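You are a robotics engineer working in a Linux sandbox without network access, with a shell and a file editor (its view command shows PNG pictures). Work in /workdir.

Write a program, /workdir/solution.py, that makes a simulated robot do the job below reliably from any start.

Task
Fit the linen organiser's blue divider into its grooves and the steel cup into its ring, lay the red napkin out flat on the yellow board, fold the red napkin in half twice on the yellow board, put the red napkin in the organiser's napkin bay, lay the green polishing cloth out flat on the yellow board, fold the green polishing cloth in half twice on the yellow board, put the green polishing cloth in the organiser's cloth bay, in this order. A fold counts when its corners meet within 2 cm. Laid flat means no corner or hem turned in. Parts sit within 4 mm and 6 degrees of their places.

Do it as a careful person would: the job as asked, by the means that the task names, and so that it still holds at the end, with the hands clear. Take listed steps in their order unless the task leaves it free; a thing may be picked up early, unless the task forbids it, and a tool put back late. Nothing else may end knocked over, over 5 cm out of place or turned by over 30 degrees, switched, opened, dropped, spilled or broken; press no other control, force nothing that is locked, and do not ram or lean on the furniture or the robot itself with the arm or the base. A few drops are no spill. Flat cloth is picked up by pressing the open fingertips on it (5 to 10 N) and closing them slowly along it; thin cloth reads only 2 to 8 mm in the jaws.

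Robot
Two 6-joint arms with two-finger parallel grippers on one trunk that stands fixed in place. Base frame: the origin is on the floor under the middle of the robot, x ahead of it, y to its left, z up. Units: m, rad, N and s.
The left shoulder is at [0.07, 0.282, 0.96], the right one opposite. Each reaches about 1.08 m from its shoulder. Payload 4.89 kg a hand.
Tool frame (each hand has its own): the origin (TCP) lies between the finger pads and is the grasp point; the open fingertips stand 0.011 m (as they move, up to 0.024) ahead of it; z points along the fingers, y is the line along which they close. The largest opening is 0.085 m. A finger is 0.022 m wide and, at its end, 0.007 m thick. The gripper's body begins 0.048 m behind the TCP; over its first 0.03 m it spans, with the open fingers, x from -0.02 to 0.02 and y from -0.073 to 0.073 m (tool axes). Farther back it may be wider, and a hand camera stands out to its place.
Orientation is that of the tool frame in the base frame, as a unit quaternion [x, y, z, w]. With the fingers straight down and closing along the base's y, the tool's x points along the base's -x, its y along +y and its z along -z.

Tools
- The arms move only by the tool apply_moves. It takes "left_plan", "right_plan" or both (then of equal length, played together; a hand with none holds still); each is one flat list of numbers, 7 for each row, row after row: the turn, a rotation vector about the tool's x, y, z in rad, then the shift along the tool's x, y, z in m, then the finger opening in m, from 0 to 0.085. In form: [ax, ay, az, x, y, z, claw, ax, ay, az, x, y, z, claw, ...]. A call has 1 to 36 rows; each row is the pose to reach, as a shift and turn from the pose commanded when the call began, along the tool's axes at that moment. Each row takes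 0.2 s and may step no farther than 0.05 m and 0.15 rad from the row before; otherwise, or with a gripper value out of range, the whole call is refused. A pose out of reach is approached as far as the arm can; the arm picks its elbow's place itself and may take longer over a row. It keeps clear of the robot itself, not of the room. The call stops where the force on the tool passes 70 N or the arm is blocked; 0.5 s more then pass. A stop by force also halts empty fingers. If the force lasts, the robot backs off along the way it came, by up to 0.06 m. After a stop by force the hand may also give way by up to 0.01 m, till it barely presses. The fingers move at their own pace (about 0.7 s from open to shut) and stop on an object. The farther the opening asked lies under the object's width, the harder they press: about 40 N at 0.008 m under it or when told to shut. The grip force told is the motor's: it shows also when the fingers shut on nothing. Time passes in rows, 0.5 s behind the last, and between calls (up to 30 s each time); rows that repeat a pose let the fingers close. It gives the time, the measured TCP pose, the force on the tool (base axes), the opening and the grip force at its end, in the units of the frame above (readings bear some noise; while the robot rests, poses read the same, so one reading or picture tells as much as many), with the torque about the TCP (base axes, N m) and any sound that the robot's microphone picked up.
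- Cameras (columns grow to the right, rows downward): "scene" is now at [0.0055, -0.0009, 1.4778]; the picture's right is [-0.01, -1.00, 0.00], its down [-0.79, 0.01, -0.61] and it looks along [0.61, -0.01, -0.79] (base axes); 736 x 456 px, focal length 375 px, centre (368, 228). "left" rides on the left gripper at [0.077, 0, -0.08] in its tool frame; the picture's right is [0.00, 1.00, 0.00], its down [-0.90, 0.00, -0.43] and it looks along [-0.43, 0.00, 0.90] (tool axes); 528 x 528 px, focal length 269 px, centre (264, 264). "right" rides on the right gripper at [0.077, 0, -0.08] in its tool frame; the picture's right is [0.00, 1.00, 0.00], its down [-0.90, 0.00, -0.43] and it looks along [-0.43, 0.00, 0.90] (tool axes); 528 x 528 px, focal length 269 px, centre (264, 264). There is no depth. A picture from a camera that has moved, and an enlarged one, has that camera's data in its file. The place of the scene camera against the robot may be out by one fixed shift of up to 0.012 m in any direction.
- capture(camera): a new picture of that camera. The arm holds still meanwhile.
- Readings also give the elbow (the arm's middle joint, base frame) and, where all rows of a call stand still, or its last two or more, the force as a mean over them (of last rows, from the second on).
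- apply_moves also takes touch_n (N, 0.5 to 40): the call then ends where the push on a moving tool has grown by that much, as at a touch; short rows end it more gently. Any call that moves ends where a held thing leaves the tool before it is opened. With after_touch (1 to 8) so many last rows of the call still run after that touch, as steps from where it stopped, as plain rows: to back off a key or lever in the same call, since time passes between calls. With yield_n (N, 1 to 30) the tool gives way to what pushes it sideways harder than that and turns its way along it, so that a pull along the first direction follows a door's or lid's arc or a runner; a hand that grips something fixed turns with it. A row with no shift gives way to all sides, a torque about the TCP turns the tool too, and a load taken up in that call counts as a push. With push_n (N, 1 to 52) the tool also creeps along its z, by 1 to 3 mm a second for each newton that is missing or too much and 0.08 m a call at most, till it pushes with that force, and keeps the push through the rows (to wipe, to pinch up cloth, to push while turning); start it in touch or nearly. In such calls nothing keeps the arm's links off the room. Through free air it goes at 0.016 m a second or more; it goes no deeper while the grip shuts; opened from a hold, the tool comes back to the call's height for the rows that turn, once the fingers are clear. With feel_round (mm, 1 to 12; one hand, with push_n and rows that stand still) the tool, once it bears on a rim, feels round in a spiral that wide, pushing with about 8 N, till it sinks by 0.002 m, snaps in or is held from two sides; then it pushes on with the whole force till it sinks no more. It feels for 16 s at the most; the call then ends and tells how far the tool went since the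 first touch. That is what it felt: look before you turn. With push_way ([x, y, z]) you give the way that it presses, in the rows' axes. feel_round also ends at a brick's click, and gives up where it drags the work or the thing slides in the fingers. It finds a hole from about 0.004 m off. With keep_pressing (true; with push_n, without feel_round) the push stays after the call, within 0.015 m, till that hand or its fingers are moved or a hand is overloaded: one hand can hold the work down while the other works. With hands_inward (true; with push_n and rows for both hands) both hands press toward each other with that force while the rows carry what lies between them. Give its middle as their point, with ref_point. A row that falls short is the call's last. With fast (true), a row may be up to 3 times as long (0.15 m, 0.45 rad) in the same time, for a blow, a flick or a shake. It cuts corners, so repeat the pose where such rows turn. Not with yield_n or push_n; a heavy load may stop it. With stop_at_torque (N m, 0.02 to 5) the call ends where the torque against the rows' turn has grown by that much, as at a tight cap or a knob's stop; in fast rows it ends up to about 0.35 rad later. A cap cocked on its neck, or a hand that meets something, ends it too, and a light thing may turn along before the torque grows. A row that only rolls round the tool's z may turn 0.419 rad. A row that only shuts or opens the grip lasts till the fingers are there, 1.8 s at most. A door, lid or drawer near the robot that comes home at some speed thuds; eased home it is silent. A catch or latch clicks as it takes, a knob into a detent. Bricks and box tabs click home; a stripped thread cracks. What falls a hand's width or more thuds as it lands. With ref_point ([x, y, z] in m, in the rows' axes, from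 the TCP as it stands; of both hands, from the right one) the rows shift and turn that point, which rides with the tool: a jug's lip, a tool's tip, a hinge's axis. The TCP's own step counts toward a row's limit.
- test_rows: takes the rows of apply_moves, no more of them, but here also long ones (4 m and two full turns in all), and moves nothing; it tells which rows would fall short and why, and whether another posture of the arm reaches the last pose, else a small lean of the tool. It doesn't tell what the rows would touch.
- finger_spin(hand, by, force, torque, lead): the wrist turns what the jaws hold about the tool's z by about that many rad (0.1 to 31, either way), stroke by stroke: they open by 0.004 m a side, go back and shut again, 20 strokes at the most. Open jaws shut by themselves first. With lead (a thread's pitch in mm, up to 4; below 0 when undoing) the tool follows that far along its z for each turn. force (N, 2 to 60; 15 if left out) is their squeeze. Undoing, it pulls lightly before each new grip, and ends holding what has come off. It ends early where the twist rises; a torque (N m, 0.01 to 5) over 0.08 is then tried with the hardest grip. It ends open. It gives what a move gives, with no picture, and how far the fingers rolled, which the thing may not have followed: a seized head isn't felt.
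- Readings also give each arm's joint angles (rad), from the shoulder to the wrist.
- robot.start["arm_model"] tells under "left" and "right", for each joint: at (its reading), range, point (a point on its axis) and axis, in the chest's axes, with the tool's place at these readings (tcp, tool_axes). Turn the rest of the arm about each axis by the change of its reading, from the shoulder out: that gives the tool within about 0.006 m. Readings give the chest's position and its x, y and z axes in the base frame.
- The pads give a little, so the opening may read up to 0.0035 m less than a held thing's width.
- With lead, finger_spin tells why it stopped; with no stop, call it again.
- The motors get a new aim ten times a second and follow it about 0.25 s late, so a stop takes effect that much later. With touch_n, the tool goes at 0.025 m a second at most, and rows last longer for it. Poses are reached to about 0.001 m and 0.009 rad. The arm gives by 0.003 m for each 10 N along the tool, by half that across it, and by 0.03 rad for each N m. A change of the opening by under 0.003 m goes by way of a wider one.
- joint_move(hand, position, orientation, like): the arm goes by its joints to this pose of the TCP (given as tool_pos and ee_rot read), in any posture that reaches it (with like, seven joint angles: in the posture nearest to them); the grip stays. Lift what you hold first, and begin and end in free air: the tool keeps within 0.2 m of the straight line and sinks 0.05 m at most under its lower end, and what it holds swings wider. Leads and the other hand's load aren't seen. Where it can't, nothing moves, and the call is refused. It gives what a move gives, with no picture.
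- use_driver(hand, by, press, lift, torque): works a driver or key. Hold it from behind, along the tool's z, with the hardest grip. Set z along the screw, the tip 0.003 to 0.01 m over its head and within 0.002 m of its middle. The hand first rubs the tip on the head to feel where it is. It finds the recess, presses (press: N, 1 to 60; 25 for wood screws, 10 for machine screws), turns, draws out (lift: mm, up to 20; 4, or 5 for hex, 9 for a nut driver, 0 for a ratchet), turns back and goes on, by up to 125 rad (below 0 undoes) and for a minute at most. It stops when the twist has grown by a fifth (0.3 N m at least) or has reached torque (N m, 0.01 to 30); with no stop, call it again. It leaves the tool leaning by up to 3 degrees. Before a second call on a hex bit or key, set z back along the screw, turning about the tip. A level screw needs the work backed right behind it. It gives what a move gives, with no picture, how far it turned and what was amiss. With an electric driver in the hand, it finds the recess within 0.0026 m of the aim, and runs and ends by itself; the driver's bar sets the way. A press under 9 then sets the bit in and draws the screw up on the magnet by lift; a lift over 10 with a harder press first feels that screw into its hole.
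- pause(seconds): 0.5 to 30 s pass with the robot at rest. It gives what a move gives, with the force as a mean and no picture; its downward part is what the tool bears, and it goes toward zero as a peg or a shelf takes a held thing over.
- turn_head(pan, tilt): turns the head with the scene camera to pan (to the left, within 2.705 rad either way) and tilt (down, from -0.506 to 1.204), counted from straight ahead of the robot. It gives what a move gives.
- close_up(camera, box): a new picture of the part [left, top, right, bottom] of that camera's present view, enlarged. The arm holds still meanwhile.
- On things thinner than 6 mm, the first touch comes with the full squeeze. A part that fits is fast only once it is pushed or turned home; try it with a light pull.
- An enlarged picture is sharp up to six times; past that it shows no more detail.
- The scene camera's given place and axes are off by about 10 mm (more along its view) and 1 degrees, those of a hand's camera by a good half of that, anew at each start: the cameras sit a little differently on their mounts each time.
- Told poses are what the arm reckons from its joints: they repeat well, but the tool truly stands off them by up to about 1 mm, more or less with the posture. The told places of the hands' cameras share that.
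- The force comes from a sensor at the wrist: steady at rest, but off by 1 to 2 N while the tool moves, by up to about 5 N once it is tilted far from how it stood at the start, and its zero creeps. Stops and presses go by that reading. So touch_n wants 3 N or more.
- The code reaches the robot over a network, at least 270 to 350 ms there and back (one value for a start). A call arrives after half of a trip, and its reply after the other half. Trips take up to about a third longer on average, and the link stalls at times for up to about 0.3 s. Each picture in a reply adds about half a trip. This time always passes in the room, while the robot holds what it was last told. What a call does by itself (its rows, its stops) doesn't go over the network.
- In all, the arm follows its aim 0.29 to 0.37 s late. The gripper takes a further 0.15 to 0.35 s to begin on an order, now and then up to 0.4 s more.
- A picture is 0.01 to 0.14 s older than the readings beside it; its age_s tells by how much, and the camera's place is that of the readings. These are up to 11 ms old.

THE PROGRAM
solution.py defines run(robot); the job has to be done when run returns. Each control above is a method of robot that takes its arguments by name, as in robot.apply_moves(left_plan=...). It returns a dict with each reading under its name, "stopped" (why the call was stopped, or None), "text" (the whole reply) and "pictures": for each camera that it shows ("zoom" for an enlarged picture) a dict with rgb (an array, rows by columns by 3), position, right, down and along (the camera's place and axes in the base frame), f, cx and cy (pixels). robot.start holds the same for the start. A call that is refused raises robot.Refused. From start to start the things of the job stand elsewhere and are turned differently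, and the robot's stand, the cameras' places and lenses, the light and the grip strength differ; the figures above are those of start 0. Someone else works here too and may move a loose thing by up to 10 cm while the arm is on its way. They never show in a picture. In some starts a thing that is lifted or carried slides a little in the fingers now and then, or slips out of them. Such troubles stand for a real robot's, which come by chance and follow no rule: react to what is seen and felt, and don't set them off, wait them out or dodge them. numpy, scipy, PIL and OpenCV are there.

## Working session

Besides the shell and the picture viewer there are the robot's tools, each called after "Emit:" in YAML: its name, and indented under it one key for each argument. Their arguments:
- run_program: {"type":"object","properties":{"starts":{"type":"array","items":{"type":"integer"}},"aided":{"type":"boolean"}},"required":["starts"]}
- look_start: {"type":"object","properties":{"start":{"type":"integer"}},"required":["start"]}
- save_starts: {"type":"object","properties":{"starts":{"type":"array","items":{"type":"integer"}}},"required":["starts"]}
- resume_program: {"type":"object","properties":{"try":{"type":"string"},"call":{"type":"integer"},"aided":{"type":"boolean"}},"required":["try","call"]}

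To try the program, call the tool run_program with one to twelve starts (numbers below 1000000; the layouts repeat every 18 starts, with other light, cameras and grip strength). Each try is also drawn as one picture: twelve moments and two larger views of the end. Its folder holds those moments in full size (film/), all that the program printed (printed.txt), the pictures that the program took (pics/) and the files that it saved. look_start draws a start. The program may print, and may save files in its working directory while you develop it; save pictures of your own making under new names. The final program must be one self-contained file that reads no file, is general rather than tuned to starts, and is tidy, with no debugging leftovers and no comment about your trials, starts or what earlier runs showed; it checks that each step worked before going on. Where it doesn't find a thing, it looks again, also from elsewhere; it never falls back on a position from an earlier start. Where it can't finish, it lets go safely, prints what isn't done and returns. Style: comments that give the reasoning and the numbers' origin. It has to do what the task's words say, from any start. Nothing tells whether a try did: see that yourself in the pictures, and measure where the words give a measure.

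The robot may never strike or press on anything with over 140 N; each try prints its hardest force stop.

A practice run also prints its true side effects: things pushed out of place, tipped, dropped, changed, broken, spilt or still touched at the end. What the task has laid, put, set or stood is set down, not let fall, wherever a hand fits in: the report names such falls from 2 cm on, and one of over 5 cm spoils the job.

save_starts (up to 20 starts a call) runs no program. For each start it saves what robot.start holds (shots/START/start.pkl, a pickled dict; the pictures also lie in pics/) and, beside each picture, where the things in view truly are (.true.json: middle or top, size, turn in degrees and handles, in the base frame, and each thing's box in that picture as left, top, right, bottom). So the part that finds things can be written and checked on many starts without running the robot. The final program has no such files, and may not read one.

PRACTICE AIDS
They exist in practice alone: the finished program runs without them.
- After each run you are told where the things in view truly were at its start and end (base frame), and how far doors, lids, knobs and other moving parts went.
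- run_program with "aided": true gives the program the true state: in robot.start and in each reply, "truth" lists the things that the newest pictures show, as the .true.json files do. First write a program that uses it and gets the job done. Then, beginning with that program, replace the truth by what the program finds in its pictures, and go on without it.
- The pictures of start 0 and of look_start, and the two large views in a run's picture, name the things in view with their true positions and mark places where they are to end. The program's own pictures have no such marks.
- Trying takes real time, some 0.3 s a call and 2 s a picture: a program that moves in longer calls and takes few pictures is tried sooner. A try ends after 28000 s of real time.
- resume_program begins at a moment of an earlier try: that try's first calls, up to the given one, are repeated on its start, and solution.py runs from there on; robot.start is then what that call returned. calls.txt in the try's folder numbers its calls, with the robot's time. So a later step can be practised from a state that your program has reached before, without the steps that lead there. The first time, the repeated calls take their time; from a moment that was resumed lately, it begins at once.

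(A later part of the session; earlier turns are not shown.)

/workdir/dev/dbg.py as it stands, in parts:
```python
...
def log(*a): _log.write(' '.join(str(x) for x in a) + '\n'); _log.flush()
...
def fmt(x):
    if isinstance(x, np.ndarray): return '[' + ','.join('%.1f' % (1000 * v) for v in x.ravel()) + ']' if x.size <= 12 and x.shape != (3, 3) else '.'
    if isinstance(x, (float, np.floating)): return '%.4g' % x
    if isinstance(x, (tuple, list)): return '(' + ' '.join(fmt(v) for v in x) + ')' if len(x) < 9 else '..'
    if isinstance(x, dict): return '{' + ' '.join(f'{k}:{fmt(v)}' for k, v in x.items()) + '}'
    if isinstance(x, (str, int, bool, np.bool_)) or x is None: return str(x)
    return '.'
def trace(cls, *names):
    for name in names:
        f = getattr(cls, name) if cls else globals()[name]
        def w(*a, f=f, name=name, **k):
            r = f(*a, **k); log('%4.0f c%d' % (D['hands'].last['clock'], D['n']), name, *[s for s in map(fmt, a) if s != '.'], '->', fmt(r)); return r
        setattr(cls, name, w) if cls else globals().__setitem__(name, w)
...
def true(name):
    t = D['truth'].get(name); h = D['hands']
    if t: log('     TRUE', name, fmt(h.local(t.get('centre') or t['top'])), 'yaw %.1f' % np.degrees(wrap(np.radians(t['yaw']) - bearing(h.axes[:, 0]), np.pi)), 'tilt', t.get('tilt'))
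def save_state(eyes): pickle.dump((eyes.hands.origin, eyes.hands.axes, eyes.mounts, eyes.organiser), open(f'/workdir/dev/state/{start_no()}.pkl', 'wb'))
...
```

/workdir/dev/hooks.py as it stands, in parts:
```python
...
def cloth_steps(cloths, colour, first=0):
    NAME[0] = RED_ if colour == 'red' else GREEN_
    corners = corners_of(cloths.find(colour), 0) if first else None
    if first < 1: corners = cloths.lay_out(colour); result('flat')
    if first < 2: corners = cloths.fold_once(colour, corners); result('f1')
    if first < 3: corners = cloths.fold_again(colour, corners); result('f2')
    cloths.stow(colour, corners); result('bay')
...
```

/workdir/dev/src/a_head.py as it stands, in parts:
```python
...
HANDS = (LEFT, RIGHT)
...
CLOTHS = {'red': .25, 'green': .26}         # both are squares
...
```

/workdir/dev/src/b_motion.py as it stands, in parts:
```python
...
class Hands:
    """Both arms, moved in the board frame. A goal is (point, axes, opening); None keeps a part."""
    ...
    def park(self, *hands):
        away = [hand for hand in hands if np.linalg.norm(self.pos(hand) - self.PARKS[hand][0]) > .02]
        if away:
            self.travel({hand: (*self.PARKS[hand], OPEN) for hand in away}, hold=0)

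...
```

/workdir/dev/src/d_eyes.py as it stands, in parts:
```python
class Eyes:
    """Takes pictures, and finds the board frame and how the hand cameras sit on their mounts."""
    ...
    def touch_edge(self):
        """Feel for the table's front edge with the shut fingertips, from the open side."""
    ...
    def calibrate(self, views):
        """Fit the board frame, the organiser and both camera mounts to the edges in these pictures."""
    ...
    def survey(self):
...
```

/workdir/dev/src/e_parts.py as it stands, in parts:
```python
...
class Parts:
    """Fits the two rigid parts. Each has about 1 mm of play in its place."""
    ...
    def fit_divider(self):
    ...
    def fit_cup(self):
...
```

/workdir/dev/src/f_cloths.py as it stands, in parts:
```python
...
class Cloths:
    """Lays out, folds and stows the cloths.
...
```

```bash
cd /workdir/dev; cat src/c_vision.py src/d_eyes.py
```

```text
# ---------------------------------------------------------------- seeing

# Hue range (degrees) and least saturation; wide enough for the cameras' colour casts.
# The blue limit leaves out the pale blue of the next table.
COLOURS = {'yellow': (40, 72, .24), 'red': (-20, 16, .42), 'green': (110, 180, .20), 'blue': (190, 235, .34)}


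def disc(radius):
    return cv2.getStructuringElement(cv2.MORPH_ELLIPSE, (2 * radius + 1,) * 2)


def blobs(mask):
    """The outer contours in a mask, largest first."""
    found = cv2.findContours(mask.astype(np.uint8), cv2.RETR_EXTERNAL, cv2.CHAIN_APPROX_NONE)[0]
    return sorted((contour[:, 0] for contour in found), key=cv2.contourArea, reverse=True)


def rectangle(points):
    """Middle, angle of the long side and (long, short) sizes of the least rectangle round the points."""
    middle, size, angle = cv2.minAreaRect(np.float32(points)[:, :2] * 1000)
    angle = np.radians(angle) + (np.pi / 2 if size[1] > size[0] else 0)
    return flat(middle) / 1000, wrap(angle, np.pi), np.sort(size)[::-1] / 1000


class View:
    """A picture with its camera, which `locate` sets in the board frame."""

    def __init__(self, camera, picture):
        self.camera, self.rgb, self.f = camera, picture['rgb'], picture['f']
        self.centre = np.array([picture['cx'], picture['cy']]) - .5
        self.told = np.array(picture['position']), np.column_stack([picture[k] for k in ('right', 'down', 'along')])
        self.outlines = {}

    def locate(self, origin, axes, mount):
        """`mount` is how the camera truly sits against its told place: a shift and a turn."""
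        place, R = self.told
        self.place = (place + R @ mount[:3] - origin) @ axes
        self.R = axes.T @ R @ Rotation.from_rotvec(mount[3:]).as_matrix()
        return self

    def pixels(self, points):
        seen = (points - self.place) @ self.R
        return self.centre + self.f * seen[..., :2] / np.maximum(seen[..., 2:], 1e-3)

    def cast(self, pixels, z):
        """Where the pixels' rays meet the level plane at this height."""
        rays = np.c_[(pixels - self.centre) / self.f, np.ones(len(pixels))] @ self.R.T
        return self.place + rays * ((z - self.place[2]) / np.minimum(rays[:, 2:], -1e-3))

    def plan(self, image, z, middle, half, step):
        """The image as seen straight down on a level plane; columns follow u and rows follow v."""
        u, v = np.meshgrid(*(m + np.arange(-half, half + step / 2, step) for m in middle[:2]))
        where = self.pixels(np.dstack([u, v, np.full_like(u, z)])).astype(np.float32)
        return cv2.remap(np.float32(image), where[..., 0], where[..., 1], cv2.INTER_LINEAR)

    def mask(self, colour):
        low, high, least = COLOURS[colour]
        smooth = cv2.GaussianBlur(np.float32(self.rgb) / 255, (0, 0), .8)
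        hue, saturation, value = np.moveaxis(cv2.cvtColor(smooth, cv2.COLOR_RGB2HSV), -1, 0)
        return ((hue - low) % 360 < high - low) & (saturation > least) & (value > .15)

    def outline(self, colour):
        """Points where the colour falls to half its strength, to a quarter of a pixel."""
        if colour not in self.outlines:
            r, g, b = np.moveaxis(cv2.GaussianBlur(np.float32(self.rgb), (0, 0), .7), -1, 0)
            strength = {'yellow': g - b, 'red': r - g, 'green': g - r}[colour]
            inner = cv2.erode(np.float32(self.mask(colour)), disc(1))
            level = cv2.blur(strength * inner, (21, 21)) / np.maximum(cv2.blur(inner, (21, 21)), 1e-3)
            share = cv2.resize(np.where(level > 5, strength / np.maximum(level, 5), 0), None, fx=4, fy=4)
            edges = [(edge[::16] - 1.5) / 4 for edge in blobs(share > .5) if cv2.contourArea(edge) > 2000]
            self.outlines[colour] = self.within(np.vstack(edges + [np.zeros((0, 2))]))
        return self.outlines[colour]

    def within(self, pixels):
        return pixels[((pixels > 3) & (pixels < np.array(self.rgb.shape[1::-1]) - 4)).all(1)]

    def outside(self, colour, z, middle, yaw, half):
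        """The colour's outline on a plane, and how many pixels it lies outside a rectangle there."""
        points = self.cast(self.outline(colour), z)
        beyond = (np.abs(((points - middle) @ spin(UP, yaw))[:, :2]) - half).max(1)
        return points, beyond * self.f / np.linalg.norm(points - self.place, axis=1)

    def board_errors(self):
        """The cloths hide the board's -u edge, so that one is left out."""
        points, errors = self.outside('yellow', 0, 0, 0, BOARD)
        return np.where(points[:, 0] > -.09, errors, 1e3)

    def label_errors(self, organiser):
        middle, yaw = flat(organiser), organiser[2]
        return np.concatenate([self.outside(colour, FLOOR, middle + spin(UP, yaw) @ place, yaw, LABEL)[1]
                               for colour, place in LABELS.items()])

    def organiser_guess(self):
        """The organiser's (u, v, yaw) from a patch of the size of one of its labels, or None."""
        for colour, place in LABELS.items():
            for edge in blobs(cv2.morphologyEx(np.uint8(self.mask(colour)), cv2.MORPH_CLOSE, disc(2)))[:8]:
                middle, yaw, size = rectangle(self.cast(edge, FLOOR))
                if np.abs(size / LABEL / 2 - 1).max() < .17 and middle[0] > BOARD[0] and abs(yaw) < .7:
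                    return np.r_[(middle - spin(UP, yaw) @ place)[:2], yaw]
        return None

    def divider_errors(self, edge, middle, R):
        """How many pixels each edge point lies outside the outline of a divider in this pose."""
        signs = np.array([(a, b, c) for a in (-1, 1) for b in (-1, 1) for c in (-1, 1)])
        corners = self.pixels(middle + (signs * DIVIDER) @ R.T)
        hull = corners[cv2.convexHull(np.float32(corners), returnPoints=False)[:, 0]]
        sides = np.roll(hull, -1, 0) - hull
        normals = sides[:, ::-1] * [1, -1] / np.linalg.norm(sides, axis=1)[:, None]
        return (edge @ normals.T - (hull * normals).sum(1)).max(1)

    def divider_edge(self):
        pieces = [edge for edge in blobs(self.mask('blue')) if len(edge) > 60]
        return self.within(np.vstack(pieces + [np.zeros((0, 2))]))[::2]

    def upright_divider(self, foot):
        """The (u, v, yaw) of the divider, standing with its lower edge at this height, or None."""
        edge, best = self.divider_edge(), (0, None)

        def errors(x):
            return self.divider_errors(edge, flat(x) + UP * (foot + DIVIDER[2]), spin(UP, x[2]))
        for piece in blobs(self.mask('blue'))[:3]:
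            top = self.cast(piece, foot + 2 * DIVIDER[2])
            middle, yaw, size = rectangle(top)
            if not .09 < size[0] < .22:
                continue
            # Cast on the plane of the top edge, the side face falls toward the camera.
            away = spin(UP, yaw) @ V
            away *= np.sign(away @ (middle - self.place))
            middle = middle + away * (size[1] / 2 - DIVIDER[1])
            pose = fit(errors, [*middle[:2], yaw], [.03, .03, .2], (30, 20, 12, 8, 5, 3, 3, 3))
            best = max(best, ((np.abs(errors(pose)) < 2).sum() * 2 / len(piece), pose), key=lambda b: b[0])
        # The face that the yellow board lights may not show as blue, and then half the outline fits.
        return best[1] if best[0] > .33 else None

    def divider_ends(self, pose, foot):
        """Where the divider's top edge ends, along its length from `pose`; nan for an end out of view."""
        turn, along = spin(UP, pose[2]), np.arange(-.11, .11, .0002)
        line = flat(pose) + UP * (foot + 2 * DIVIDER[2]) + np.outer(along, turn @ U)
        where = np.float32([self.pixels(line + turn @ V * side) for side in (-.001, 0, .001)])
        blue = cv2.remap(np.float32(self.rgb[..., 2]) - self.rgb[..., 0], where[..., 0], where[..., 1],
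                         cv2.INTER_LINEAR, borderValue=np.nan).mean(0)
        ends = []
        for order in (slice(None), slice(None, None, -1)):
            strength = np.nan_to_num(blue[order])
            near = np.argmax(strength > 45)
            # Half way between the ground and the edge's own blue, 2 to 5 mm inside.
            level = (strength[near + 10:near + 25].mean() + strength[max(near - 20, 0)]) / 2 if near < 600 else np.inf
            first = np.argmax(strength > level)
            ends.append(along[order][first] if first > 10 and np.isfinite(blue[order][first - 10]) else np.nan)
        return np.array(ends)

    def cloth(self, colour, low=(-.5, -.4), high=(.17, .4), least=7000):
        """The outline of the largest piece of this cloth between two places, or None."""
        def above(mask):
            return np.uint8(self.plan(mask, .002, (0, 0), .5, .001) > .5)
        places = np.dstack(np.meshgrid(*[np.arange(-500, 501) / 1000] * 2))
        piece = above(self.mask(colour)) & ((places > low) & (places < high)).all(2)
        piece = cv2.morphologyEx(cv2.morphologyEx(piece, cv2.MORPH_OPEN, disc(1)), cv2.MORPH_CLOSE, disc(9))
        # The green cloth has a pale border, 10 mm wide. On the board, a hem ends where the yellow begins.
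        piece = cv2.dilate(piece, np.ones((21, 21) if colour == 'green' else (1, 1)))
        piece |= cv2.dilate(piece, disc(5)) & (np.abs(places) < BOARD - .003).all(2)
        piece &= ~above(np.any([self.mask(other) for other in COLOURS if other != colour], 0))
        edges = blobs(cv2.morphologyEx(piece, cv2.MORPH_OPEN, disc(1)))
        if edges and cv2.contourArea(edges[0]) > least:
            return np.c_[edges[0] / 1000 - .5, np.zeros(len(edges[0]))]
        return None

    def rim_scores(self, z, middle, half, step):
        """For each place in a square, the share of a circle of the cup's size that shows as an edge."""
        margin = int(round(CUP_RADIUS / step)) + 4
        image = cv2.GaussianBlur(self.plan(np.sqrt(self.rgb / 255), z, middle, half + margin * step, step), (0, 0), .8)
        gu, gv = (cv2.Sobel(image, cv2.CV_32F, *order, scale=1 / 8) for order in ((1, 0), (0, 1)))
        # Edge directions as doubled angles: the steel is lighter than its ground here, darker there.
        cosine, sine, power = (gu * gu - gv * gv).sum(2), (2 * gu * gv).sum(2), (gu * gu + gv * gv).sum(2)
        power += (12 * step) ** 2 * 3
        u, v = np.meshgrid(*[np.arange(-margin, margin + 1) * step] * 2)
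        ring = np.exp(-((np.hypot(u, v) - CUP_RADIUS + .0005) / .0012) ** 2)
        angle = 2 * np.arctan2(v, u)
        scores = sum(cv2.filter2D(part / power, -1, np.float32(ring * wave(angle) / ring.sum()))
                     for part, wave in ((cosine, np.cos), (sine, np.sin)))
        return scores[margin:-margin, margin:-margin]


def cup_rim(views, z, middle, half, step=.001):
    """The best place for the cup's rim at this height in a square, and its score from 0 to 1."""
    scores = np.mean([view.rim_scores(z, middle, half, step) for view in views], 0)
    row, column = np.unravel_index(scores.argmax(), scores.shape)
    return flat(middle) + flat(np.array([column, row]) * step - half), scores.max()


class Eyes:
    """Takes pictures, and finds the board frame and how the hand cameras sit on their mounts."""

    # Camera place, heading and lean of the survey. Opposite headings tell a camera's own shift
    # from the board's, and the spread of places tells its roll from the board's turn.
    SURVEY = {
        RIGHT: [((.17, -.10, .27), V, 0), ((.26, -.07, .20), V, 0), ((.25, 0, .27), -U, 0), ((.12, .02, .20), U, 0),
                ((.03, 0, .27), U, 0), ((-.06, .04, .24), V, .2)],
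        LEFT: [((-.08, -.03, .22), V, 0), ((-.10, 0, .27), U, 0), ((-.03, .18, .27), -V, 0), ((-.12, .15, .22), U, 0),
               ((-.30, .02, .30), U, 0)]}

    def __init__(self, hands):
        self.hands = hands
        self.mounts = {camera: np.zeros(6) for camera in (LEFT, RIGHT, 'scene')}
        self.organiser = None       # (u, v, yaw)
        self.edge = None            # the v of the table's front edge

    def placed(self, view):
        return view.locate(self.hands.origin, self.hands.axes, self.mounts[view.camera])

    def snap(self, camera):
        return self.placed(View(camera, self.hands.call('capture', camera=camera)['pictures'][camera]))

    def look(self, hand, place, way, lean=0.):
        """Bring a hand's camera to this place and take a picture."""
        R = heading(way, lean)
        self.hands.travel({hand: (np.array(place) - R @ CAMERA, R, OPEN)})
        return self.snap(hand)

    def in_organiser(self, place):
        return flat(self.organiser) + spin(UP, self.organiser[2]) @ place

    def sight_board(self):
        """A first board frame from the head camera, good to some 3 cm. The labels tell which way is u."""
        hands, view = self.hands, self.snap('scene')
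        heights = np.arange(.55, .95, .002)
        for edge in blobs(view.mask('yellow'))[:2]:
            # The board's known size tells its height.
            view.locate(np.zeros(3), np.eye(3), np.zeros(6))
            z = min(heights, key=lambda z: abs(rectangle(view.cast(edge, z))[2].sum() - 2 * BOARD.sum()))
            middle, yaw, size = rectangle(view.cast(edge, z))
            for quarter in range(4 if np.abs(size - 2 * BOARD).max() < .02 else 0):
                origin, axes = middle + UP * z, spin(UP, yaw + quarter * np.pi / 2)
                self.organiser = view.locate(origin, axes, np.zeros(6)).organiser_guess()
                if self.organiser is not None:
                    hands.origin, hands.axes = origin, axes
                    return True
        return False

    def find_board(self):
        hands = self.hands
        if self.sight_board():
            return
        # The hands may hide the labels: take them up and aside, then look round.
        hands.go({hand: [(flat(hands.pos(hand)) + UP * 1.08, None, None), (np.array([.5, side, 1.08]), None, None)]
                  for hand, side in ((LEFT, .42), (RIGHT, -.5))})
        for pan, tilt in ((0, .9), (-.3, .8), (.3, .8), (-.8, .8), (.8, .8), (0, .6)):
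            hands.call('turn_head', pan=pan, tilt=tilt)
            if self.sight_board():
                return
        raise Unfinished('the yellow board and the organiser were not found')

    def touch_board(self):
        """No picture from above tells the board's height from the camera's, so feel it."""
        hands = self.hands
        hands.travel({RIGHT: (np.array([.03, -.04, .07]), heading(V), 0.)})
        for _ in range(3):
            if hands.go({RIGHT: (hands.pos(RIGHT) - UP * .05, None, None)}, step=.005, touch_n=4):
                hands.press(RIGHT, 4, 5)
                hands.origin = hands.origin + UP * hands.pos(RIGHT)[2]
                return
        raise Unfinished('the board was not felt where it was seen')

    def touch_edge(self):
        """Feel for the table's front edge with the shut fingertips, from the open side."""
        hands, R = self.hands, spin(U, 1.) @ heading(U)
        hands.travel({RIGHT: (np.array([.12, -BOARD[1] - .07, TABLE - .016]), R, 0.)})
        if not hands.go({RIGHT: (hands.pos(RIGHT) + V * .07, None, None)}, step=.004, touch_n=4):
            raise Unfinished("the table's edge was not felt before the board")
        # What touches is the upper finger's outer edge.
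        self.edge = hands.pos(RIGHT)[1] + FINGER * np.cos(1.)
        hands.go({RIGHT: (hands.pos(RIGHT) - V * .02, None, None)})

    def calibrate(self, views):
        """Fit the board frame, the organiser and both camera mounts to the edges in these pictures."""
        hands = self.hands
        origin, axes = hands.origin, hands.axes

        def errors(x, labels):
            hands.origin, hands.axes = origin + axes @ flat(x), axes @ spin(UP, x[2])
            self.organiser, self.mounts[LEFT], self.mounts[RIGHT] = x[3:6], x[6:12], x[12:18]
            # The last two numbers are how far each camera's blur moves an edge, in pixels.
            return np.concatenate([
                np.r_[self.placed(view).board_errors(), view.label_errors(self.organiser) if labels else []]
                - x[18 + (view.camera == RIGHT)] for view in views])
        spread = [.03, .03, .05] * 2 + [.005, .005, .01, .008, .008, .008] * 2 + [.3, .3]
        # The board comes first: the labels are narrower than the first frame may be off.
        x = fit(lambda x: errors(x, False), np.zeros(20), spread, (60, 50, 40, 30, 20, 12, 8, 5))
        errors(x, False)
        guesses = [guess for guess in (view.organiser_guess() for view in views) if guess is not None]
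        if not guesses:
            return False
        x[3:6] = np.median(guesses, 0)
        x = fit(lambda x: errors(x, True), x, spread, (10, 8, 5, 3, 2, 2, 1.5, 1.5))
        misfit = np.abs(errors(x, True))
        # With a right fit, most points that lie near an edge lie on it.
        return (misfit < 1).sum() > max(120 * len(views), .7 * (misfit < 4).sum())

    def survey(self):
        hands = self.hands
        self.find_board()
        hands.park(*HANDS)
        self.touch_board()
        for _ in range(2):
            views = []
            for hand, stations in self.SURVEY.items():
                views += [self.look(hand, *station) for station in stations]
                hands.park(hand)
            if self.calibrate(views):
                return
        raise Unfinished('the pictures of the board and the organiser do not agree')

    def find_organiser(self):
        """The organiser is loose, so look anew where its labels are. A cloth may cover one of them."""
        self.hands.park(LEFT)
        for stations in ((((.17, -.10, .27), V), ((.12, .02, .20), U), ((.26, -.07, .20), V)), (((.12, -.05, .36), U),)):
            views = [self.look(RIGHT, *station) for station in stations]
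            guesses = [guess for guess in (view.organiser_guess() for view in views) if guess is not None]
            if guesses:
                self.organiser = fit(lambda x: np.concatenate([view.label_errors(x) for view in views]),
                                     np.median(guesses, 0), [.02, .02, .1], (12, 8, 5, 3, 2, 2))
                return
        raise Unfinished('the organiser was not found')
```

```bash
cd /workdir/dev; cat src/e_parts.py; cat dbg.py hooks.py x12.py t3.py mk.sh res.sh lvn.sh pv.py
```

```text
# ---------------------------------------------------------------- the divider and the cup

class Parts:
    """Fits the two rigid parts. Each has about 1 mm of play in its place."""

    BITE = .027     # how far the fingertips reach down past a part's top; the cup allows 0.028
    HOVER = .055    # the fingertips' height over the grasp, for the last look

    def __init__(self, hands, eyes):
        self.hands, self.eyes = hands, eyes

    def take(self, hand, point, R, least, most):
        """Come down on a part and close on it. False if it is not there with the right width."""
        hands, claw = self.hands, self.hands.claw[hand]
        hands.go({hand: (point + UP * (self.BITE + .012), R, None)}, hold=1)
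        hands.go({hand: (point, R, None)}, step=.005, hold=1, touch_n=6)
        if np.linalg.norm(hands.pos(hand) - point) < .003:
            hands.grip(0, hand)
            if least < hands.gap(hand) < most:
                return True
            hands.grip(claw, hand)
        hands.go({hand: (point + UP * self.HOVER, R, None)})
        return False

    def insert(self, hand, seat, R, depth):
        """Lower the held part into a pocket this deep, till the hand is at `seat`. True if it got there.

        The organiser is loose and the divider turns in the fingers under 2 N at one end. So the part
        goes only 2 mm in at first, and is led round on the rim till the force is gone.
        """
        hands = self.hands
        for _ in range(2):      # the second move takes out what the first one missed
            hands.go({hand: (seat + UP * (depth + .003), R, None)}, step=.01, hold=3)
        free, before = hands.force(hand)[2], UP * .005
        for offset in [np.zeros(3)] + [spin(UP, turn * np.pi / 4) @ U * radius
                                       for radius in (.0012, .0024) for turn in range(8)]:
            if hands.go({hand: (hands.pos(hand) + offset - before, None, None)}, step=.002, hold=4):
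                return False
            before = offset
            if hands.force(hand)[2] - free < .7:
                hands.go({hand: (hands.pos(hand) - UP * (depth + .002), None, None)}, step=.004, touch_n=6)
                hands.press(hand, 10, 6)
                return hands.gap(hand) > .001 and hands.pos(hand)[2] - seat[2] < .004
        return False

    def let_go(self, hand, claw):
        hands = self.hands
        hands.go({hand: (hands.pos(hand) + UP * .003, None, None)})
        hands.grip(claw, hand)
        hands.go({hand: (hands.pos(hand) + UP * self.HOVER, None, None)}, step=.02, hold=1)

    def put_back(self, hand, point, R, claw):
        """Stand a part where it was taken from, to take it anew."""
        hands = self.hands
        hands.go({hand: [(flat(hands.pos(hand)) + UP * (point[2] + .045), None, None), (point + UP * .045, R, None),
                         (point + UP * .025, R, None)]}, step=.025, hold=2)
        hands.go({hand: (point - UP * .004, R, None)}, step=.004, touch_n=8)
        self.let_go(hand, claw)

    # The divider is held by its faces, with the camera on the side away from the robot: there the
    # camera rises as the hand leans out to reach the grooves.

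    def divider_grasp(self, pose, offset, lean):
        turn = spin(UP, pose[2])
        height = DIVIDER_FOOT + 2 * DIVIDER[2] - self.BITE
        return flat(pose) + turn @ U * offset + UP * height, turn @ heading(-U, -lean)

    def divider_hold(self, pose):
        """The hand, and the most central and upright hold, that reaches both the divider and its grooves."""
        for lean, offset in ((0, 0), (.2, -.01), (.35, -.02), (.5, -.03), (.65, -.05), (.8, -.05)):
            for hand in (RIGHT, LEFT):
                holds = [self.divider_grasp(place, offset, lean) for place in (pose, self.eyes.organiser)]
                if all(self.hands.reaches(hand, point + UP * rise, R) for point, R in holds for rise in (0, self.HOVER)):
                    return hand, offset, lean
        raise Unfinished('no hand reaches both the divider and its grooves')

    def find_divider(self):
        for hand, place, way in ((LEFT, (-.05, .14, .26), U), (RIGHT, (.15, -.05, .30), V), (LEFT, (-.2, .05, .33), U)):
            self.hands.park(*set(HANDS) - {hand})
            pose = self.eyes.look(hand, place, way).upright_divider(DIVIDER_FOOT)
            if pose is not None:
                return pose
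        raise Unfinished('the divider was not found standing')

    def fit_divider(self):
        hands, eyes = self.hands, self.eyes
        pose = None
        for _ in range(8):
            pose = self.find_divider() if pose is None else pose
            hand, offset, lean = self.divider_hold(pose)
            hands.park(*set(HANDS) - {hand})
            point, R = self.divider_grasp(pose, offset, lean)
            hands.travel({hand: (point + UP * self.HOVER, R, .06)})
            view = eyes.snap(hand)
            aim, pose = pose, view.upright_divider(DIVIDER_FOOT)
            if pose is None or np.linalg.norm((pose - aim)[:2]) > .01:
                continue
            ends = view.divider_ends(pose, DIVIDER_FOOT)
            if abs(ends[1] - ends[0] - 2 * DIVIDER[0]) < .005:
                pose[:2] += (spin(UP, pose[2]) @ U * ends.mean())[:2]
            point, R = self.divider_grasp(pose, offset, lean)
            if not self.take(hand, point, R, .001, .008):
                continue
            point, R = hands.pos(hand), hands.rot(hand)
            offset = (point - flat(pose)) @ spin(UP, pose[2]) @ U
            seat, turned = self.divider_grasp(eyes.organiser, offset, lean)
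            seat[2] = point[2] + FLOOR - DIVIDER_FOOT
            eyes.snap(hand)
            hands.go({hand: [(point + UP * .038, None, None), (seat + UP * .039, turned, None)]}, step=.025, hold=2)
            if hands.gap(hand) < .001:
                hands.grip(.06, hand)
                pose = None
                continue
            eyes.snap(hand)
            if self.insert(hand, seat, turned, WALL - FLOOR):
                self.let_go(hand, .04)
                return eyes.snap(hand).upright_divider(FLOOR)
            self.put_back(hand, point, R, .06)
            eyes.find_organiser()

    # The cup is held across, with the hand leaning straight away from its arm's base if need be.

    def cup_grasp(self, hand, place, foot, lean):
        return flat(place) + UP * (foot + CUP_HEIGHT - self.BITE), heading(self.hands.outward(hand, place), lean)

    def cup_hold(self, place):
        for lean in (0, .15, .3, .45, .6):
            for hand in HANDS:
                holds = [self.cup_grasp(hand, at, TABLE, lean) for at in (place, self.eyes.in_organiser(RING))]
                if all(self.hands.reaches(hand, point + UP * rise, R) for point, R in holds for rise in (0, self.HOVER)):
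                    return hand, lean
        raise Unfinished('no hand reaches both the cup and its ring')

    def find_cup(self):
        """Where the cup stands, and whether the green hem is at its wall.

        Only the cup's rim is a circle of its size in the same place from two sides.
        """
        self.hands.park(RIGHT)
        for middle, half in (((-.11, .17), .14), ((-.1, .05), .25)):
            views = [self.eyes.look(LEFT, (middle[0] - .06, middle[1] + side, .16 + half), U) for side in (-.05, .03)]
            place, score = cup_rim(views, TABLE + CUP_HEIGHT, middle, half)
            if score > .5:
                cloth = views[1].cloth('green')
                return place, cloth is not None and np.linalg.norm(cloth - place, axis=1).min() < CUP_RADIUS + .008
        raise Unfinished('the cup was not found standing')

    def take_cup(self, hand, place, R):
        """Aim anew from right above the cup and take it. Returns the grasp point, or None."""
        hands, height = self.hands, ground(place) + CUP_HEIGHT
        hands.park(*set(HANDS) - {hand})
        hands.travel({hand: (place + UP * (height - self.BITE + self.HOVER), R, OPEN)})
        place, score = cup_rim([self.eyes.snap(hand)], height, place, .012, .0004)
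        point = place + UP * (height - self.BITE)
        return point if score > .45 and self.take(hand, point, R, .044, .054) else None

    def free_cup(self, place):
        """A hem that is caught on the cup would come along with it, but it slides off over the rim.

        So tip the cup toward the cloth, hold the cloth down, draw the cup away and stand it on the board.
        """
        hands = self.hands
        lean = next((lean for lean in (.5, .4, .3) if hands.reaches(LEFT, place + UP * .1, heading(-U, lean))), .2)
        R, tilt = heading(-U, lean), lean + .9      # past a lean of 0.9 the forearm nears the table
        point = self.take_cup(LEFT, place, R)
        if point is None:
            return
        edge = flat(point) - U * CUP_RADIUS + UP * TABLE
        turns = [(part, spin(-V, tilt * part)) for part in np.linspace(0, 1, 15)]
        arc = [(edge + UP * .003 + np.array([.04, 0, .012]) * part + turn @ (point - edge), turn @ R, 0.)
               for part, turn in turns]
        if not hands.play({LEFT: arc}):
            pin, pinning = place + np.array([-.06, -.11, TABLE]), heading(V, .6)
            hands.travel({RIGHT: (pin + np.array([0, -.06, .1]), pinning, .02)}, hold=0)
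            hands.go({RIGHT: [(pin + UP * height, None, None) for height in (.025, .015, .008)]}, hold=1)
            hands.press(RIGHT, 8, 6)
            hands.go({LEFT: (hands.pos(LEFT) + U * .09, None, None)}, step=.005, touch_n=8)
            hands.go({RIGHT: (pin + np.array([0, -.06, .1]), None, None)}, step=.025)
            hands.park(RIGHT)
        if hands.gap(LEFT) > .04:
            spot = np.array([-.04, .09, CUP_HEIGHT - self.BITE])
            hands.go({LEFT: [(flat(hands.pos(LEFT)) * [1, 0, 0] + spot * [0, 1, 1] + UP * .012, None, None),
                             (spot + UP * .012, R, None)]}, step=.015, hold=1)
            hands.go({LEFT: (spot - UP * .003, None, None)}, step=.004, touch_n=5)
        self.let_go(LEFT, OPEN)

    def fit_cup(self):
        hands, eyes = self.hands, self.eyes
        for _ in range(8):
            place, caught = self.find_cup()
            if caught:
                self.free_cup(place)
                continue
            eyes.find_organiser()
            hand, lean = self.cup_hold(place)
            R = self.cup_grasp(hand, place, TABLE, lean)[1]
            point = self.take_cup(hand, place, R)
            if point is None:
                continue
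            seat, turned = self.cup_grasp(hand, eyes.in_organiser(RING), FLOOR, lean)
            hands.go({hand: [(flat(point) + UP * (seat[2] + .031), None, None), (seat + UP * .031, turned, None)]},
                     step=.02, hold=1)
            if hands.gap(hand) < .04:
                hands.grip(OPEN, hand)
            elif self.insert(hand, seat, turned, RING_TOP - FLOOR):
                self.let_go(hand, OPEN)
                return cup_rim([eyes.snap(hand)], FLOOR + CUP_HEIGHT, seat, .012, .0004)
            else:
                self.put_back(hand, point, R, OPEN)
        raise Unfinished('the cup would not go into its ring')


# ---- dev hooks
import os, re, pickle, functools, traceback, builtins
np.set_printoptions(precision=1, suppress=True, linewidth=200)
_log = open('log.txt', 'a'); D = {'truth': {}, 'n': 0, 'depth': 0}
def log(*a): _log.write(' '.join(str(x) for x in a) + '\n'); _log.flush()
def print(*a): log('PRINT', *a); builtins.print(*a)
def start_no(): return int(re.search(r'start(\d+)', os.getcwd()).group(1))
def next_variant():
    q = open('/workdir/dev/queue').read().split(); open('/workdir/dev/queue', 'w').write(' '.join(q[1:])); log('VARIANT', q[0]); return q[0]
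def fmt(x):
    if isinstance(x, np.ndarray): return '[' + ','.join('%.1f' % (1000 * v) for v in x.ravel()) + ']' if x.size <= 12 and x.shape != (3, 3) else '.'
    if isinstance(x, (float, np.floating)): return '%.4g' % x
    if isinstance(x, (tuple, list)): return '(' + ' '.join(fmt(v) for v in x) + ')' if len(x) < 9 else '..'
    if isinstance(x, dict): return '{' + ' '.join(f'{k}:{fmt(v)}' for k, v in x.items()) + '}'
    if isinstance(x, (str, int, bool, np.bool_)) or x is None: return str(x)
    return '.'
def trace(cls, *names):
    for name in names:
        f = getattr(cls, name) if cls else globals()[name]
        def w(*a, f=f, name=name, **k):
            r = f(*a, **k); log('%4.0f c%d' % (D['hands'].last['clock'], D['n']), name, *[s for s in map(fmt, a) if s != '.'], '->', fmt(r)); return r
        setattr(cls, name, w) if cls else globals().__setitem__(name, w)
_call = Hands.call
def call(self, control, **a):
    D['hands'] = self; rep = _call(self, control, **a); D['n'] += 1
    for t in rep.get('truth') or []: D['truth'][t['name']] = t
    for l in rep.get('text', '').split('\n'):
        if l and not l.startswith(('clock', 'left_', 'right_', 'chest', 'head pan', 'left joints allow', 'right joints allow')) and 'picture' not in l[:40] and l != 'taken' and 'stops so far' not in l and 'cx and cy' not in l: log('     c%d TEXT' % D['n'], l[:170])
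    return rep
Hands.call = call
_snap = Eyes.snap
def snap(self, camera):
    v = _snap(self, camera); D['eyes'] = self
    pickle.dump((v.__dict__, dict(D['truth']), self.hands.origin, self.hands.axes), open('v%03d.pkl' % D['n'], 'wb')); return v
Eyes.snap = snap
def true(name):
    t = D['truth'].get(name); h = D['hands']
    if t: log('     TRUE', name, fmt(h.local(t.get('centre') or t['top'])), 'yaw %.1f' % np.degrees(wrap(np.radians(t['yaw']) - bearing(h.axes[:, 0]), np.pi)), 'tilt', t.get('tilt'))
def save_state(eyes): pickle.dump((eyes.hands.origin, eyes.hands.axes, eyes.mounts, eyes.organiser), open(f'/workdir/dev/state/{start_no()}.pkl', 'wb'))
def load_state(eyes): eyes.edge = -.177; eyes.hands.origin, eyes.hands.axes, eyes.mounts, eyes.organiser = pickle.load(open(f'/workdir/dev/state/{start_no()}.pkl', 'rb'))
RED_, GREEN_ = 'red napkin', 'green polishing cloth'
def tcloth(name, tag=''):
    t = D['truth'].get(name); h = D['hands']
    if not t: return
    c = h.local(t['own_corners']); d = lambda i, j: round(1000 * np.linalg.norm(c[i] - c[j]))
    log('     TRUE', tag, name[:3], *['%d,%d,%d' % tuple((x * 1000).round()) for x in c], 'top', round((t['top_z'] - h.origin[2]) * 1000), 'open', t['lies_open'], '| 01,23:', d(0, 1), d(2, 3), '03,12:', d(0, 3), d(1, 2), '02,13:', d(0, 2), d(1, 3))
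trace(Cloths, 'present')
NAME = [RED_]
def tc(tag):
    t = D['truth'].get(NAME[0]); h = D['hands']
    if not t: return
    c = h.local(t['own_corners'])
    log(' ', 'c%d' % D['n'], tag, *['%d,%d,%d' % tuple((x * 1000).round()) for x in c], 'top %d' % round((t['top_z'] - h.origin[2]) * 1000), *['%s %.1f' % (k[0], h.gap(k) * 1000) for k in HANDS if h.gap(k) < .01])
def after(cls, *names):
    for name in names:
        f = getattr(cls, name)
        def w(*a, f=f, name=name, **k):
            r = f(*a, **k); tc(name); return r
        setattr(cls, name, w)
after(Cloths, 'slide', 'scoop', 'draw_out')
_co = corners_of
def corners_of(o, a):
    c = _co(o, a); log('     seen', *['%d,%d' % tuple((x[:2] * 1000).round()) for x in c]); return c
def result(tag):
    t = D['truth'].get(NAME[0]); h = D['hands']
    if not t: return
    c = h.local(t['own_corners']); d = lambda i, j: round(1000 * np.linalg.norm(c[i] - c[j]))
    if tag == 'flat': r = min(d(i, (i + 1) % 4) for i in range(4)), min(d(0, 2), d(1, 3))
    elif tag == 'f1': r = d(0, 3), d(1, 2), ' '.join('%d,%d' % tuple(((c[i] - c[j])[:2] * 1000).round()) for i, j in ((0, 3), (1, 2)))
    else: r = max(d(i, j) for i in range(4) for j in range(4)), ' '.join('%d,%d' % tuple(((x - c.mean(0))[:2] * 1000).round()) for x in c)
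    log('RES', NAME[0][:3], tag, 'c%d' % D['n'], *r, 'top', round((t['top_z'] - h.origin[2]) * 1000))
def cloth_steps(cloths, colour, first=0):
    NAME[0] = RED_ if colour == 'red' else GREEN_
    corners = corners_of(cloths.find(colour), 0) if first else None
    if first < 1: corners = cloths.lay_out(colour); result('flat')
    if first < 2: corners = cloths.fold_once(colour, corners); result('f1')
    if first < 3: corners = cloths.fold_again(colour, corners); result('f2')
    cloths.stow(colour, corners); result('bay')
def setup(robot):
    hands = Hands(robot); eyes = Eyes(hands); load_state(eyes); D['hands'] = hands
    for k in HANDS:
        if hands.gap(k) < .008: hands.claw[k] = 0.
    return hands, eyes, Cloths(hands, eyes)
def run(robot):
    hands, eyes, cl = setup(robot)
    try:
        colour, first = next_variant().split(',')
        cloth_steps(cl, colour, int(first))
    except Exception: log(traceback.format_exc()[-400:])
trace(Parts, 'take', 'insert', 'put_back', 'find_cup', 'free_cup')
trace(Cloths, 'lift_hem', 'slide', 'stretch')
_pinch = Cloths.pinch
def pinch(self, spots, claw, *a):
    r = _pinch(self, spots, claw, *a); log('%4.0f c%d' % (self.hands.last['clock'], D['n']), 'pinch', r, *[f'{h[0]} {self.hands.gap(h)*1000:.1f}' for h in spots]); return r
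Cloths.pinch = pinch
_find = Cloths.find
def find(self, colour, *a):
    o = _find(self, colour, *a); log('%4.0f c%d' % (self.hands.last['clock'], D['n']), 'seen', *['%d,%d' % tuple((x[:2] * 1000).round()) for x in corners_of(o)]); tcloth(RED_ if colour == 'red' else GREEN_); return o
Cloths.find = find
def result(name, tag):
    t = D['truth'].get(name); h = D['hands']
    if not t: return
    c = h.local(t['own_corners']); d = lambda i, j: round(1000 * np.linalg.norm(c[i] - c[j]))
    if tag == 'flat': r = min(d(i, (i + 1) % 4) for i in range(4)), min(d(0, 2), d(1, 3))
    elif tag == 'f1': r = d(0, 3), d(1, 2)
    else: r = max(d(i, j) for i in range(4) for j in range(4)), ' '.join('%d,%d' % tuple(((x - c.mean(0))[:2] * 1000).round()) for x in c)
    log('RES', name[:3], tag, 'c%d' % D['n'], *r, 'top', round((t['top_z'] - h.origin[2]) * 1000))
def run(robot):
    hands = Hands(robot); eyes = Eyes(hands); parts = Parts(hands, eyes); cloths = Cloths(hands, eyes)
    try:
        eyes.survey(); save_state(eyes)
        parts.fit_divider(); true('divider')
        parts.fit_cup(); true('straw cup'); save_state(eyes)
        for colour, name in (('red', RED_), ('green', GREEN_)):
            corners = cloths.lay_out(colour); result(name, 'flat')
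            corners = cloths.fold_once(colour, corners); result(name, 'f1')
            corners = cloths.fold_again(colour, corners); result(name, 'f2')
            cloths.stow(colour, corners); result(name, 'bay')
        hands.park(*HANDS)
    except Exception: log('RES', traceback.format_exc()[-300:])
#!/bin/bash
cd /workdir/dev; cat src/[a-x]_*.py "$@" > ../solution.py; python3 -m py_compile ../solution.py && echo ok
#!/bin/bash
cd /workdir; for d in runs/$(printf %03d $1)_*; do echo "== $d"; grep -a "^RES\|PRINT\|TEXT\|False\|put_back\|free_cup\|stretch\|Error\|Unfinished" $d/log.txt | grep -av "as much as\|find_cup" | cut -c1-${2:-130}; done
#!/bin/bash
# last n runs: logs and views
cd /workdir; ds=$(ls -d runs/* | tail -$1); for d in $ds; do echo $d; grep -v "as much as" $d/log.txt | cut -c1-170; done
python3 dev/pv.py ${2:-5} ${3:-300} $(for d in $ds; do ls $d/v*.pkl | tail -n +${4:-1}; done | sed 's/runs.\([0-9]*\)_start\([0-9]*\).v\([0-9]*\).pkl/\1:\2:\3/')
# usage: pv.py cols size run:call ...   (views saved by dbg)
import sys,pickle,glob,cv2,numpy as np
sys.path.insert(0,'/workdir/dev')
from mont import mont
exec(''.join(open(f).read() for f in sorted(glob.glob('/workdir/dev/src/[a-x]_*.py'))))
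np.set_printoptions(precision=1,suppress=True,linewidth=200)
def load(spec):
    r,s,c=spec.split(':'); d,T,o,Q=pickle.load(open(f'/workdir/runs/{int(r):03d}_start{s}/v{int(c):03d}.pkl','rb')); v=View.__new__(View); v.__dict__.update(d); v.T=T; v.loc=lambda p:(np.array(p)-o)@Q; v.spec=spec; v.Q=Q; return v
def show(ims,names,cols,size):
    out=[]
    for i,n in zip(ims,names):
        i=cv2.resize(np.ascontiguousarray(i[...,::-1]),(size,size*i.shape[0]//i.shape[1]),interpolation=cv2.INTER_AREA); cv2.putText(i,n,(3,14),0,.5,(255,0,255),1); out.append(i)
    cv2.imwrite('/tmp/m.png',mont(out,cols))
if __name__=='__main__':
    show([load(s).rgb for s in sys.argv[3:]],sys.argv[3:],int(sys.argv[1]),int(sys.argv[2]))
```

```bash
cd /workdir/dev; python3 - <<'E'
import re
s=open('src/d_eyes.py').read()
s=s.replace("""            if self.calibrate(views):
                return
""","""            if self.calibrate(views):
                return self.touch_edge()
""")
open('src/d_eyes.py','w').write(s)
E
cat > t3.py <<'E'
trace(Parts, 'put_back', 'free_cup')
trace(Cloths, 'lift_corner', 'rides_up') if 0 else trace(Cloths, 'lift_corner')
def run(robot):
    hands = Hands(robot); eyes = Eyes(hands); parts = Parts(hands, eyes); cloths = Cloths(hands, eyes)
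    try:
        eyes.survey(); save_state(eyes); log('RES edge', fmt(eyes.edge))
        parts.fit_divider(); true('divider')
        parts.fit_cup(); true('straw cup'); save_state(eyes); log('RES parts c%d' % D['n'])
        for colour in CLOTHS: cloth_steps(cloths, colour)
        hands.park(*HANDS)
    except Exception: log('RES', traceback.format_exc()[-300:])
E
./mk.sh dbg.py hooks.py t3.py; cat tab.py; cat reach.py | head -50
```

```text
ok
import json,numpy as np
for i in range(18):
    T={}
    for c in ('scene','left','right'):
        for t in json.load(open(f'shots/{i}/pics/000_{c}.true.json'))['things']: T[t['name']]=t
    b=T['yellow board']; a=np.radians(b['yaw']); u=np.array([np.cos(a),np.sin(a)]); v=np.array([-np.sin(a),np.cos(a)]); o=np.array(b['top'][:2])
    f=lambda p:'%4d,%4d,%3d'%(1000*(np.array(p[:2])-o)@u,1000*(np.array(p[:2])-o)@v,1000*p[2]-741)
    print('%2d'%i,o,'R',*[f(p)+'|' for p in T['red napkin']['own_corners']],'G',*[f(p)+'|' for p in T['green polishing cloth']['own_corners']])
import sys; sys.path.insert(0,'/workdir/dev')
from pv import *
import json
def H(n):
    class R: start=pickle.load(open(f'/workdir/shots/{n}/start.pkl','rb'))
    h=Hands(R); t=[x for x in json.load(open(f'/workdir/shots/{n}/pics/000_scene.true.json'))['things'] if x['name']=='yellow board'][0]
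    h.origin=np.array(t['centre'] if 'centre' in t else t['top']); h.axes=spin(UP,-np.pi/4); return h
HS=[H(n) for n in range(18)]
def rolled(cam,way,a): return spin(np.cross(-UP,way),a)@heading(cam)
def chk(tag,hand,p,R):
    bad=[n for n,h in enumerate(HS) if not h.reaches(hand,np.array(p,float),R)]
    print(tag,hand,p,'bad',bad)
def ik(h,hand,point,R):
    arm=h.arms[hand]; tcp=h.origin+h.axes@(point-R[:,2]*TIP); R=h.axes@R; angles=arm.rest.copy()
    for _ in range(60):
        at,turned,points,axes=arm.forward(angles)
        error=np.r_[tcp-at,Rotation.from_matrix(R@turned.T).as_rotvec()*.3]
        if np.linalg.norm(error)<3e-4: return angles,h.local(points),axes@h.axes
        J=np.c_[np.cross(axes,at-points),axes*.3].T
        step=J.T@np.linalg.solve(J@J.T+1e-4*np.eye(6),error); angles+=step*min(1,.5/np.abs(step).max()); angles[2]=max(angles[2],.02)
def rolled(cam,way,a,lean=0): return spin(np.cross(-UP,way),a)@heading(cam,lean)
def balls(h,hand,point,R):
    s=ik(h,hand,np.array(point,float),R)
    if s is None: return None
    a,p,ax=s; wc=np.array(point)-R[:,2]*WRIST; n=unit(p[1]-p[0]); out=[]
    for A,B,r in ((p[0]-UP*.15,p[0],.07),(p[0],p[1]+n*.02,.06),(p[1],p[2]+n*.131,.055),(p[2]+n*.15,p[2],.055),(p[2],p[3],.04),(p[3]-n*.02,p[4],.04),(p[4]-unit(wc-p[4])*.01,wc,.04),(wc-R[:,2]*.02,point-R[:,2]*.09,.042)):
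        out+=[np.r_[A+(B-A)*t,r] for t in np.linspace(0,1,12)]
    return np.array(out),a
def clear(h,l,r):
    A=balls(h,LEFT,*l); B=balls(h,RIGHT,*r)
    if A is None or B is None or not h.reaches(LEFT,np.array(l[0]),l[1]) or not h.reaches(RIGHT,np.array(r[0]),r[1]): return -9
    A,B=A[0],B[0]; return (np.linalg.norm(A[:,None,:3]-B[None,:,:3],axis=2)-A[:,None,3]-B[None,:,3]).min()
def path(h,hand,a,b,n=12):
    s=h.split(hand,*a); c=h.split(hand,*b)-s; out=[]
    for part in np.linspace(0,1,n):
        angle,*tilt=s+c*part; out.append((a[0]+(b[0]-a[0])*part,Rotation.from_rotvec(tilt).as_matrix()@heading([np.cos(angle),np.sin(angle)])))
    return out
```

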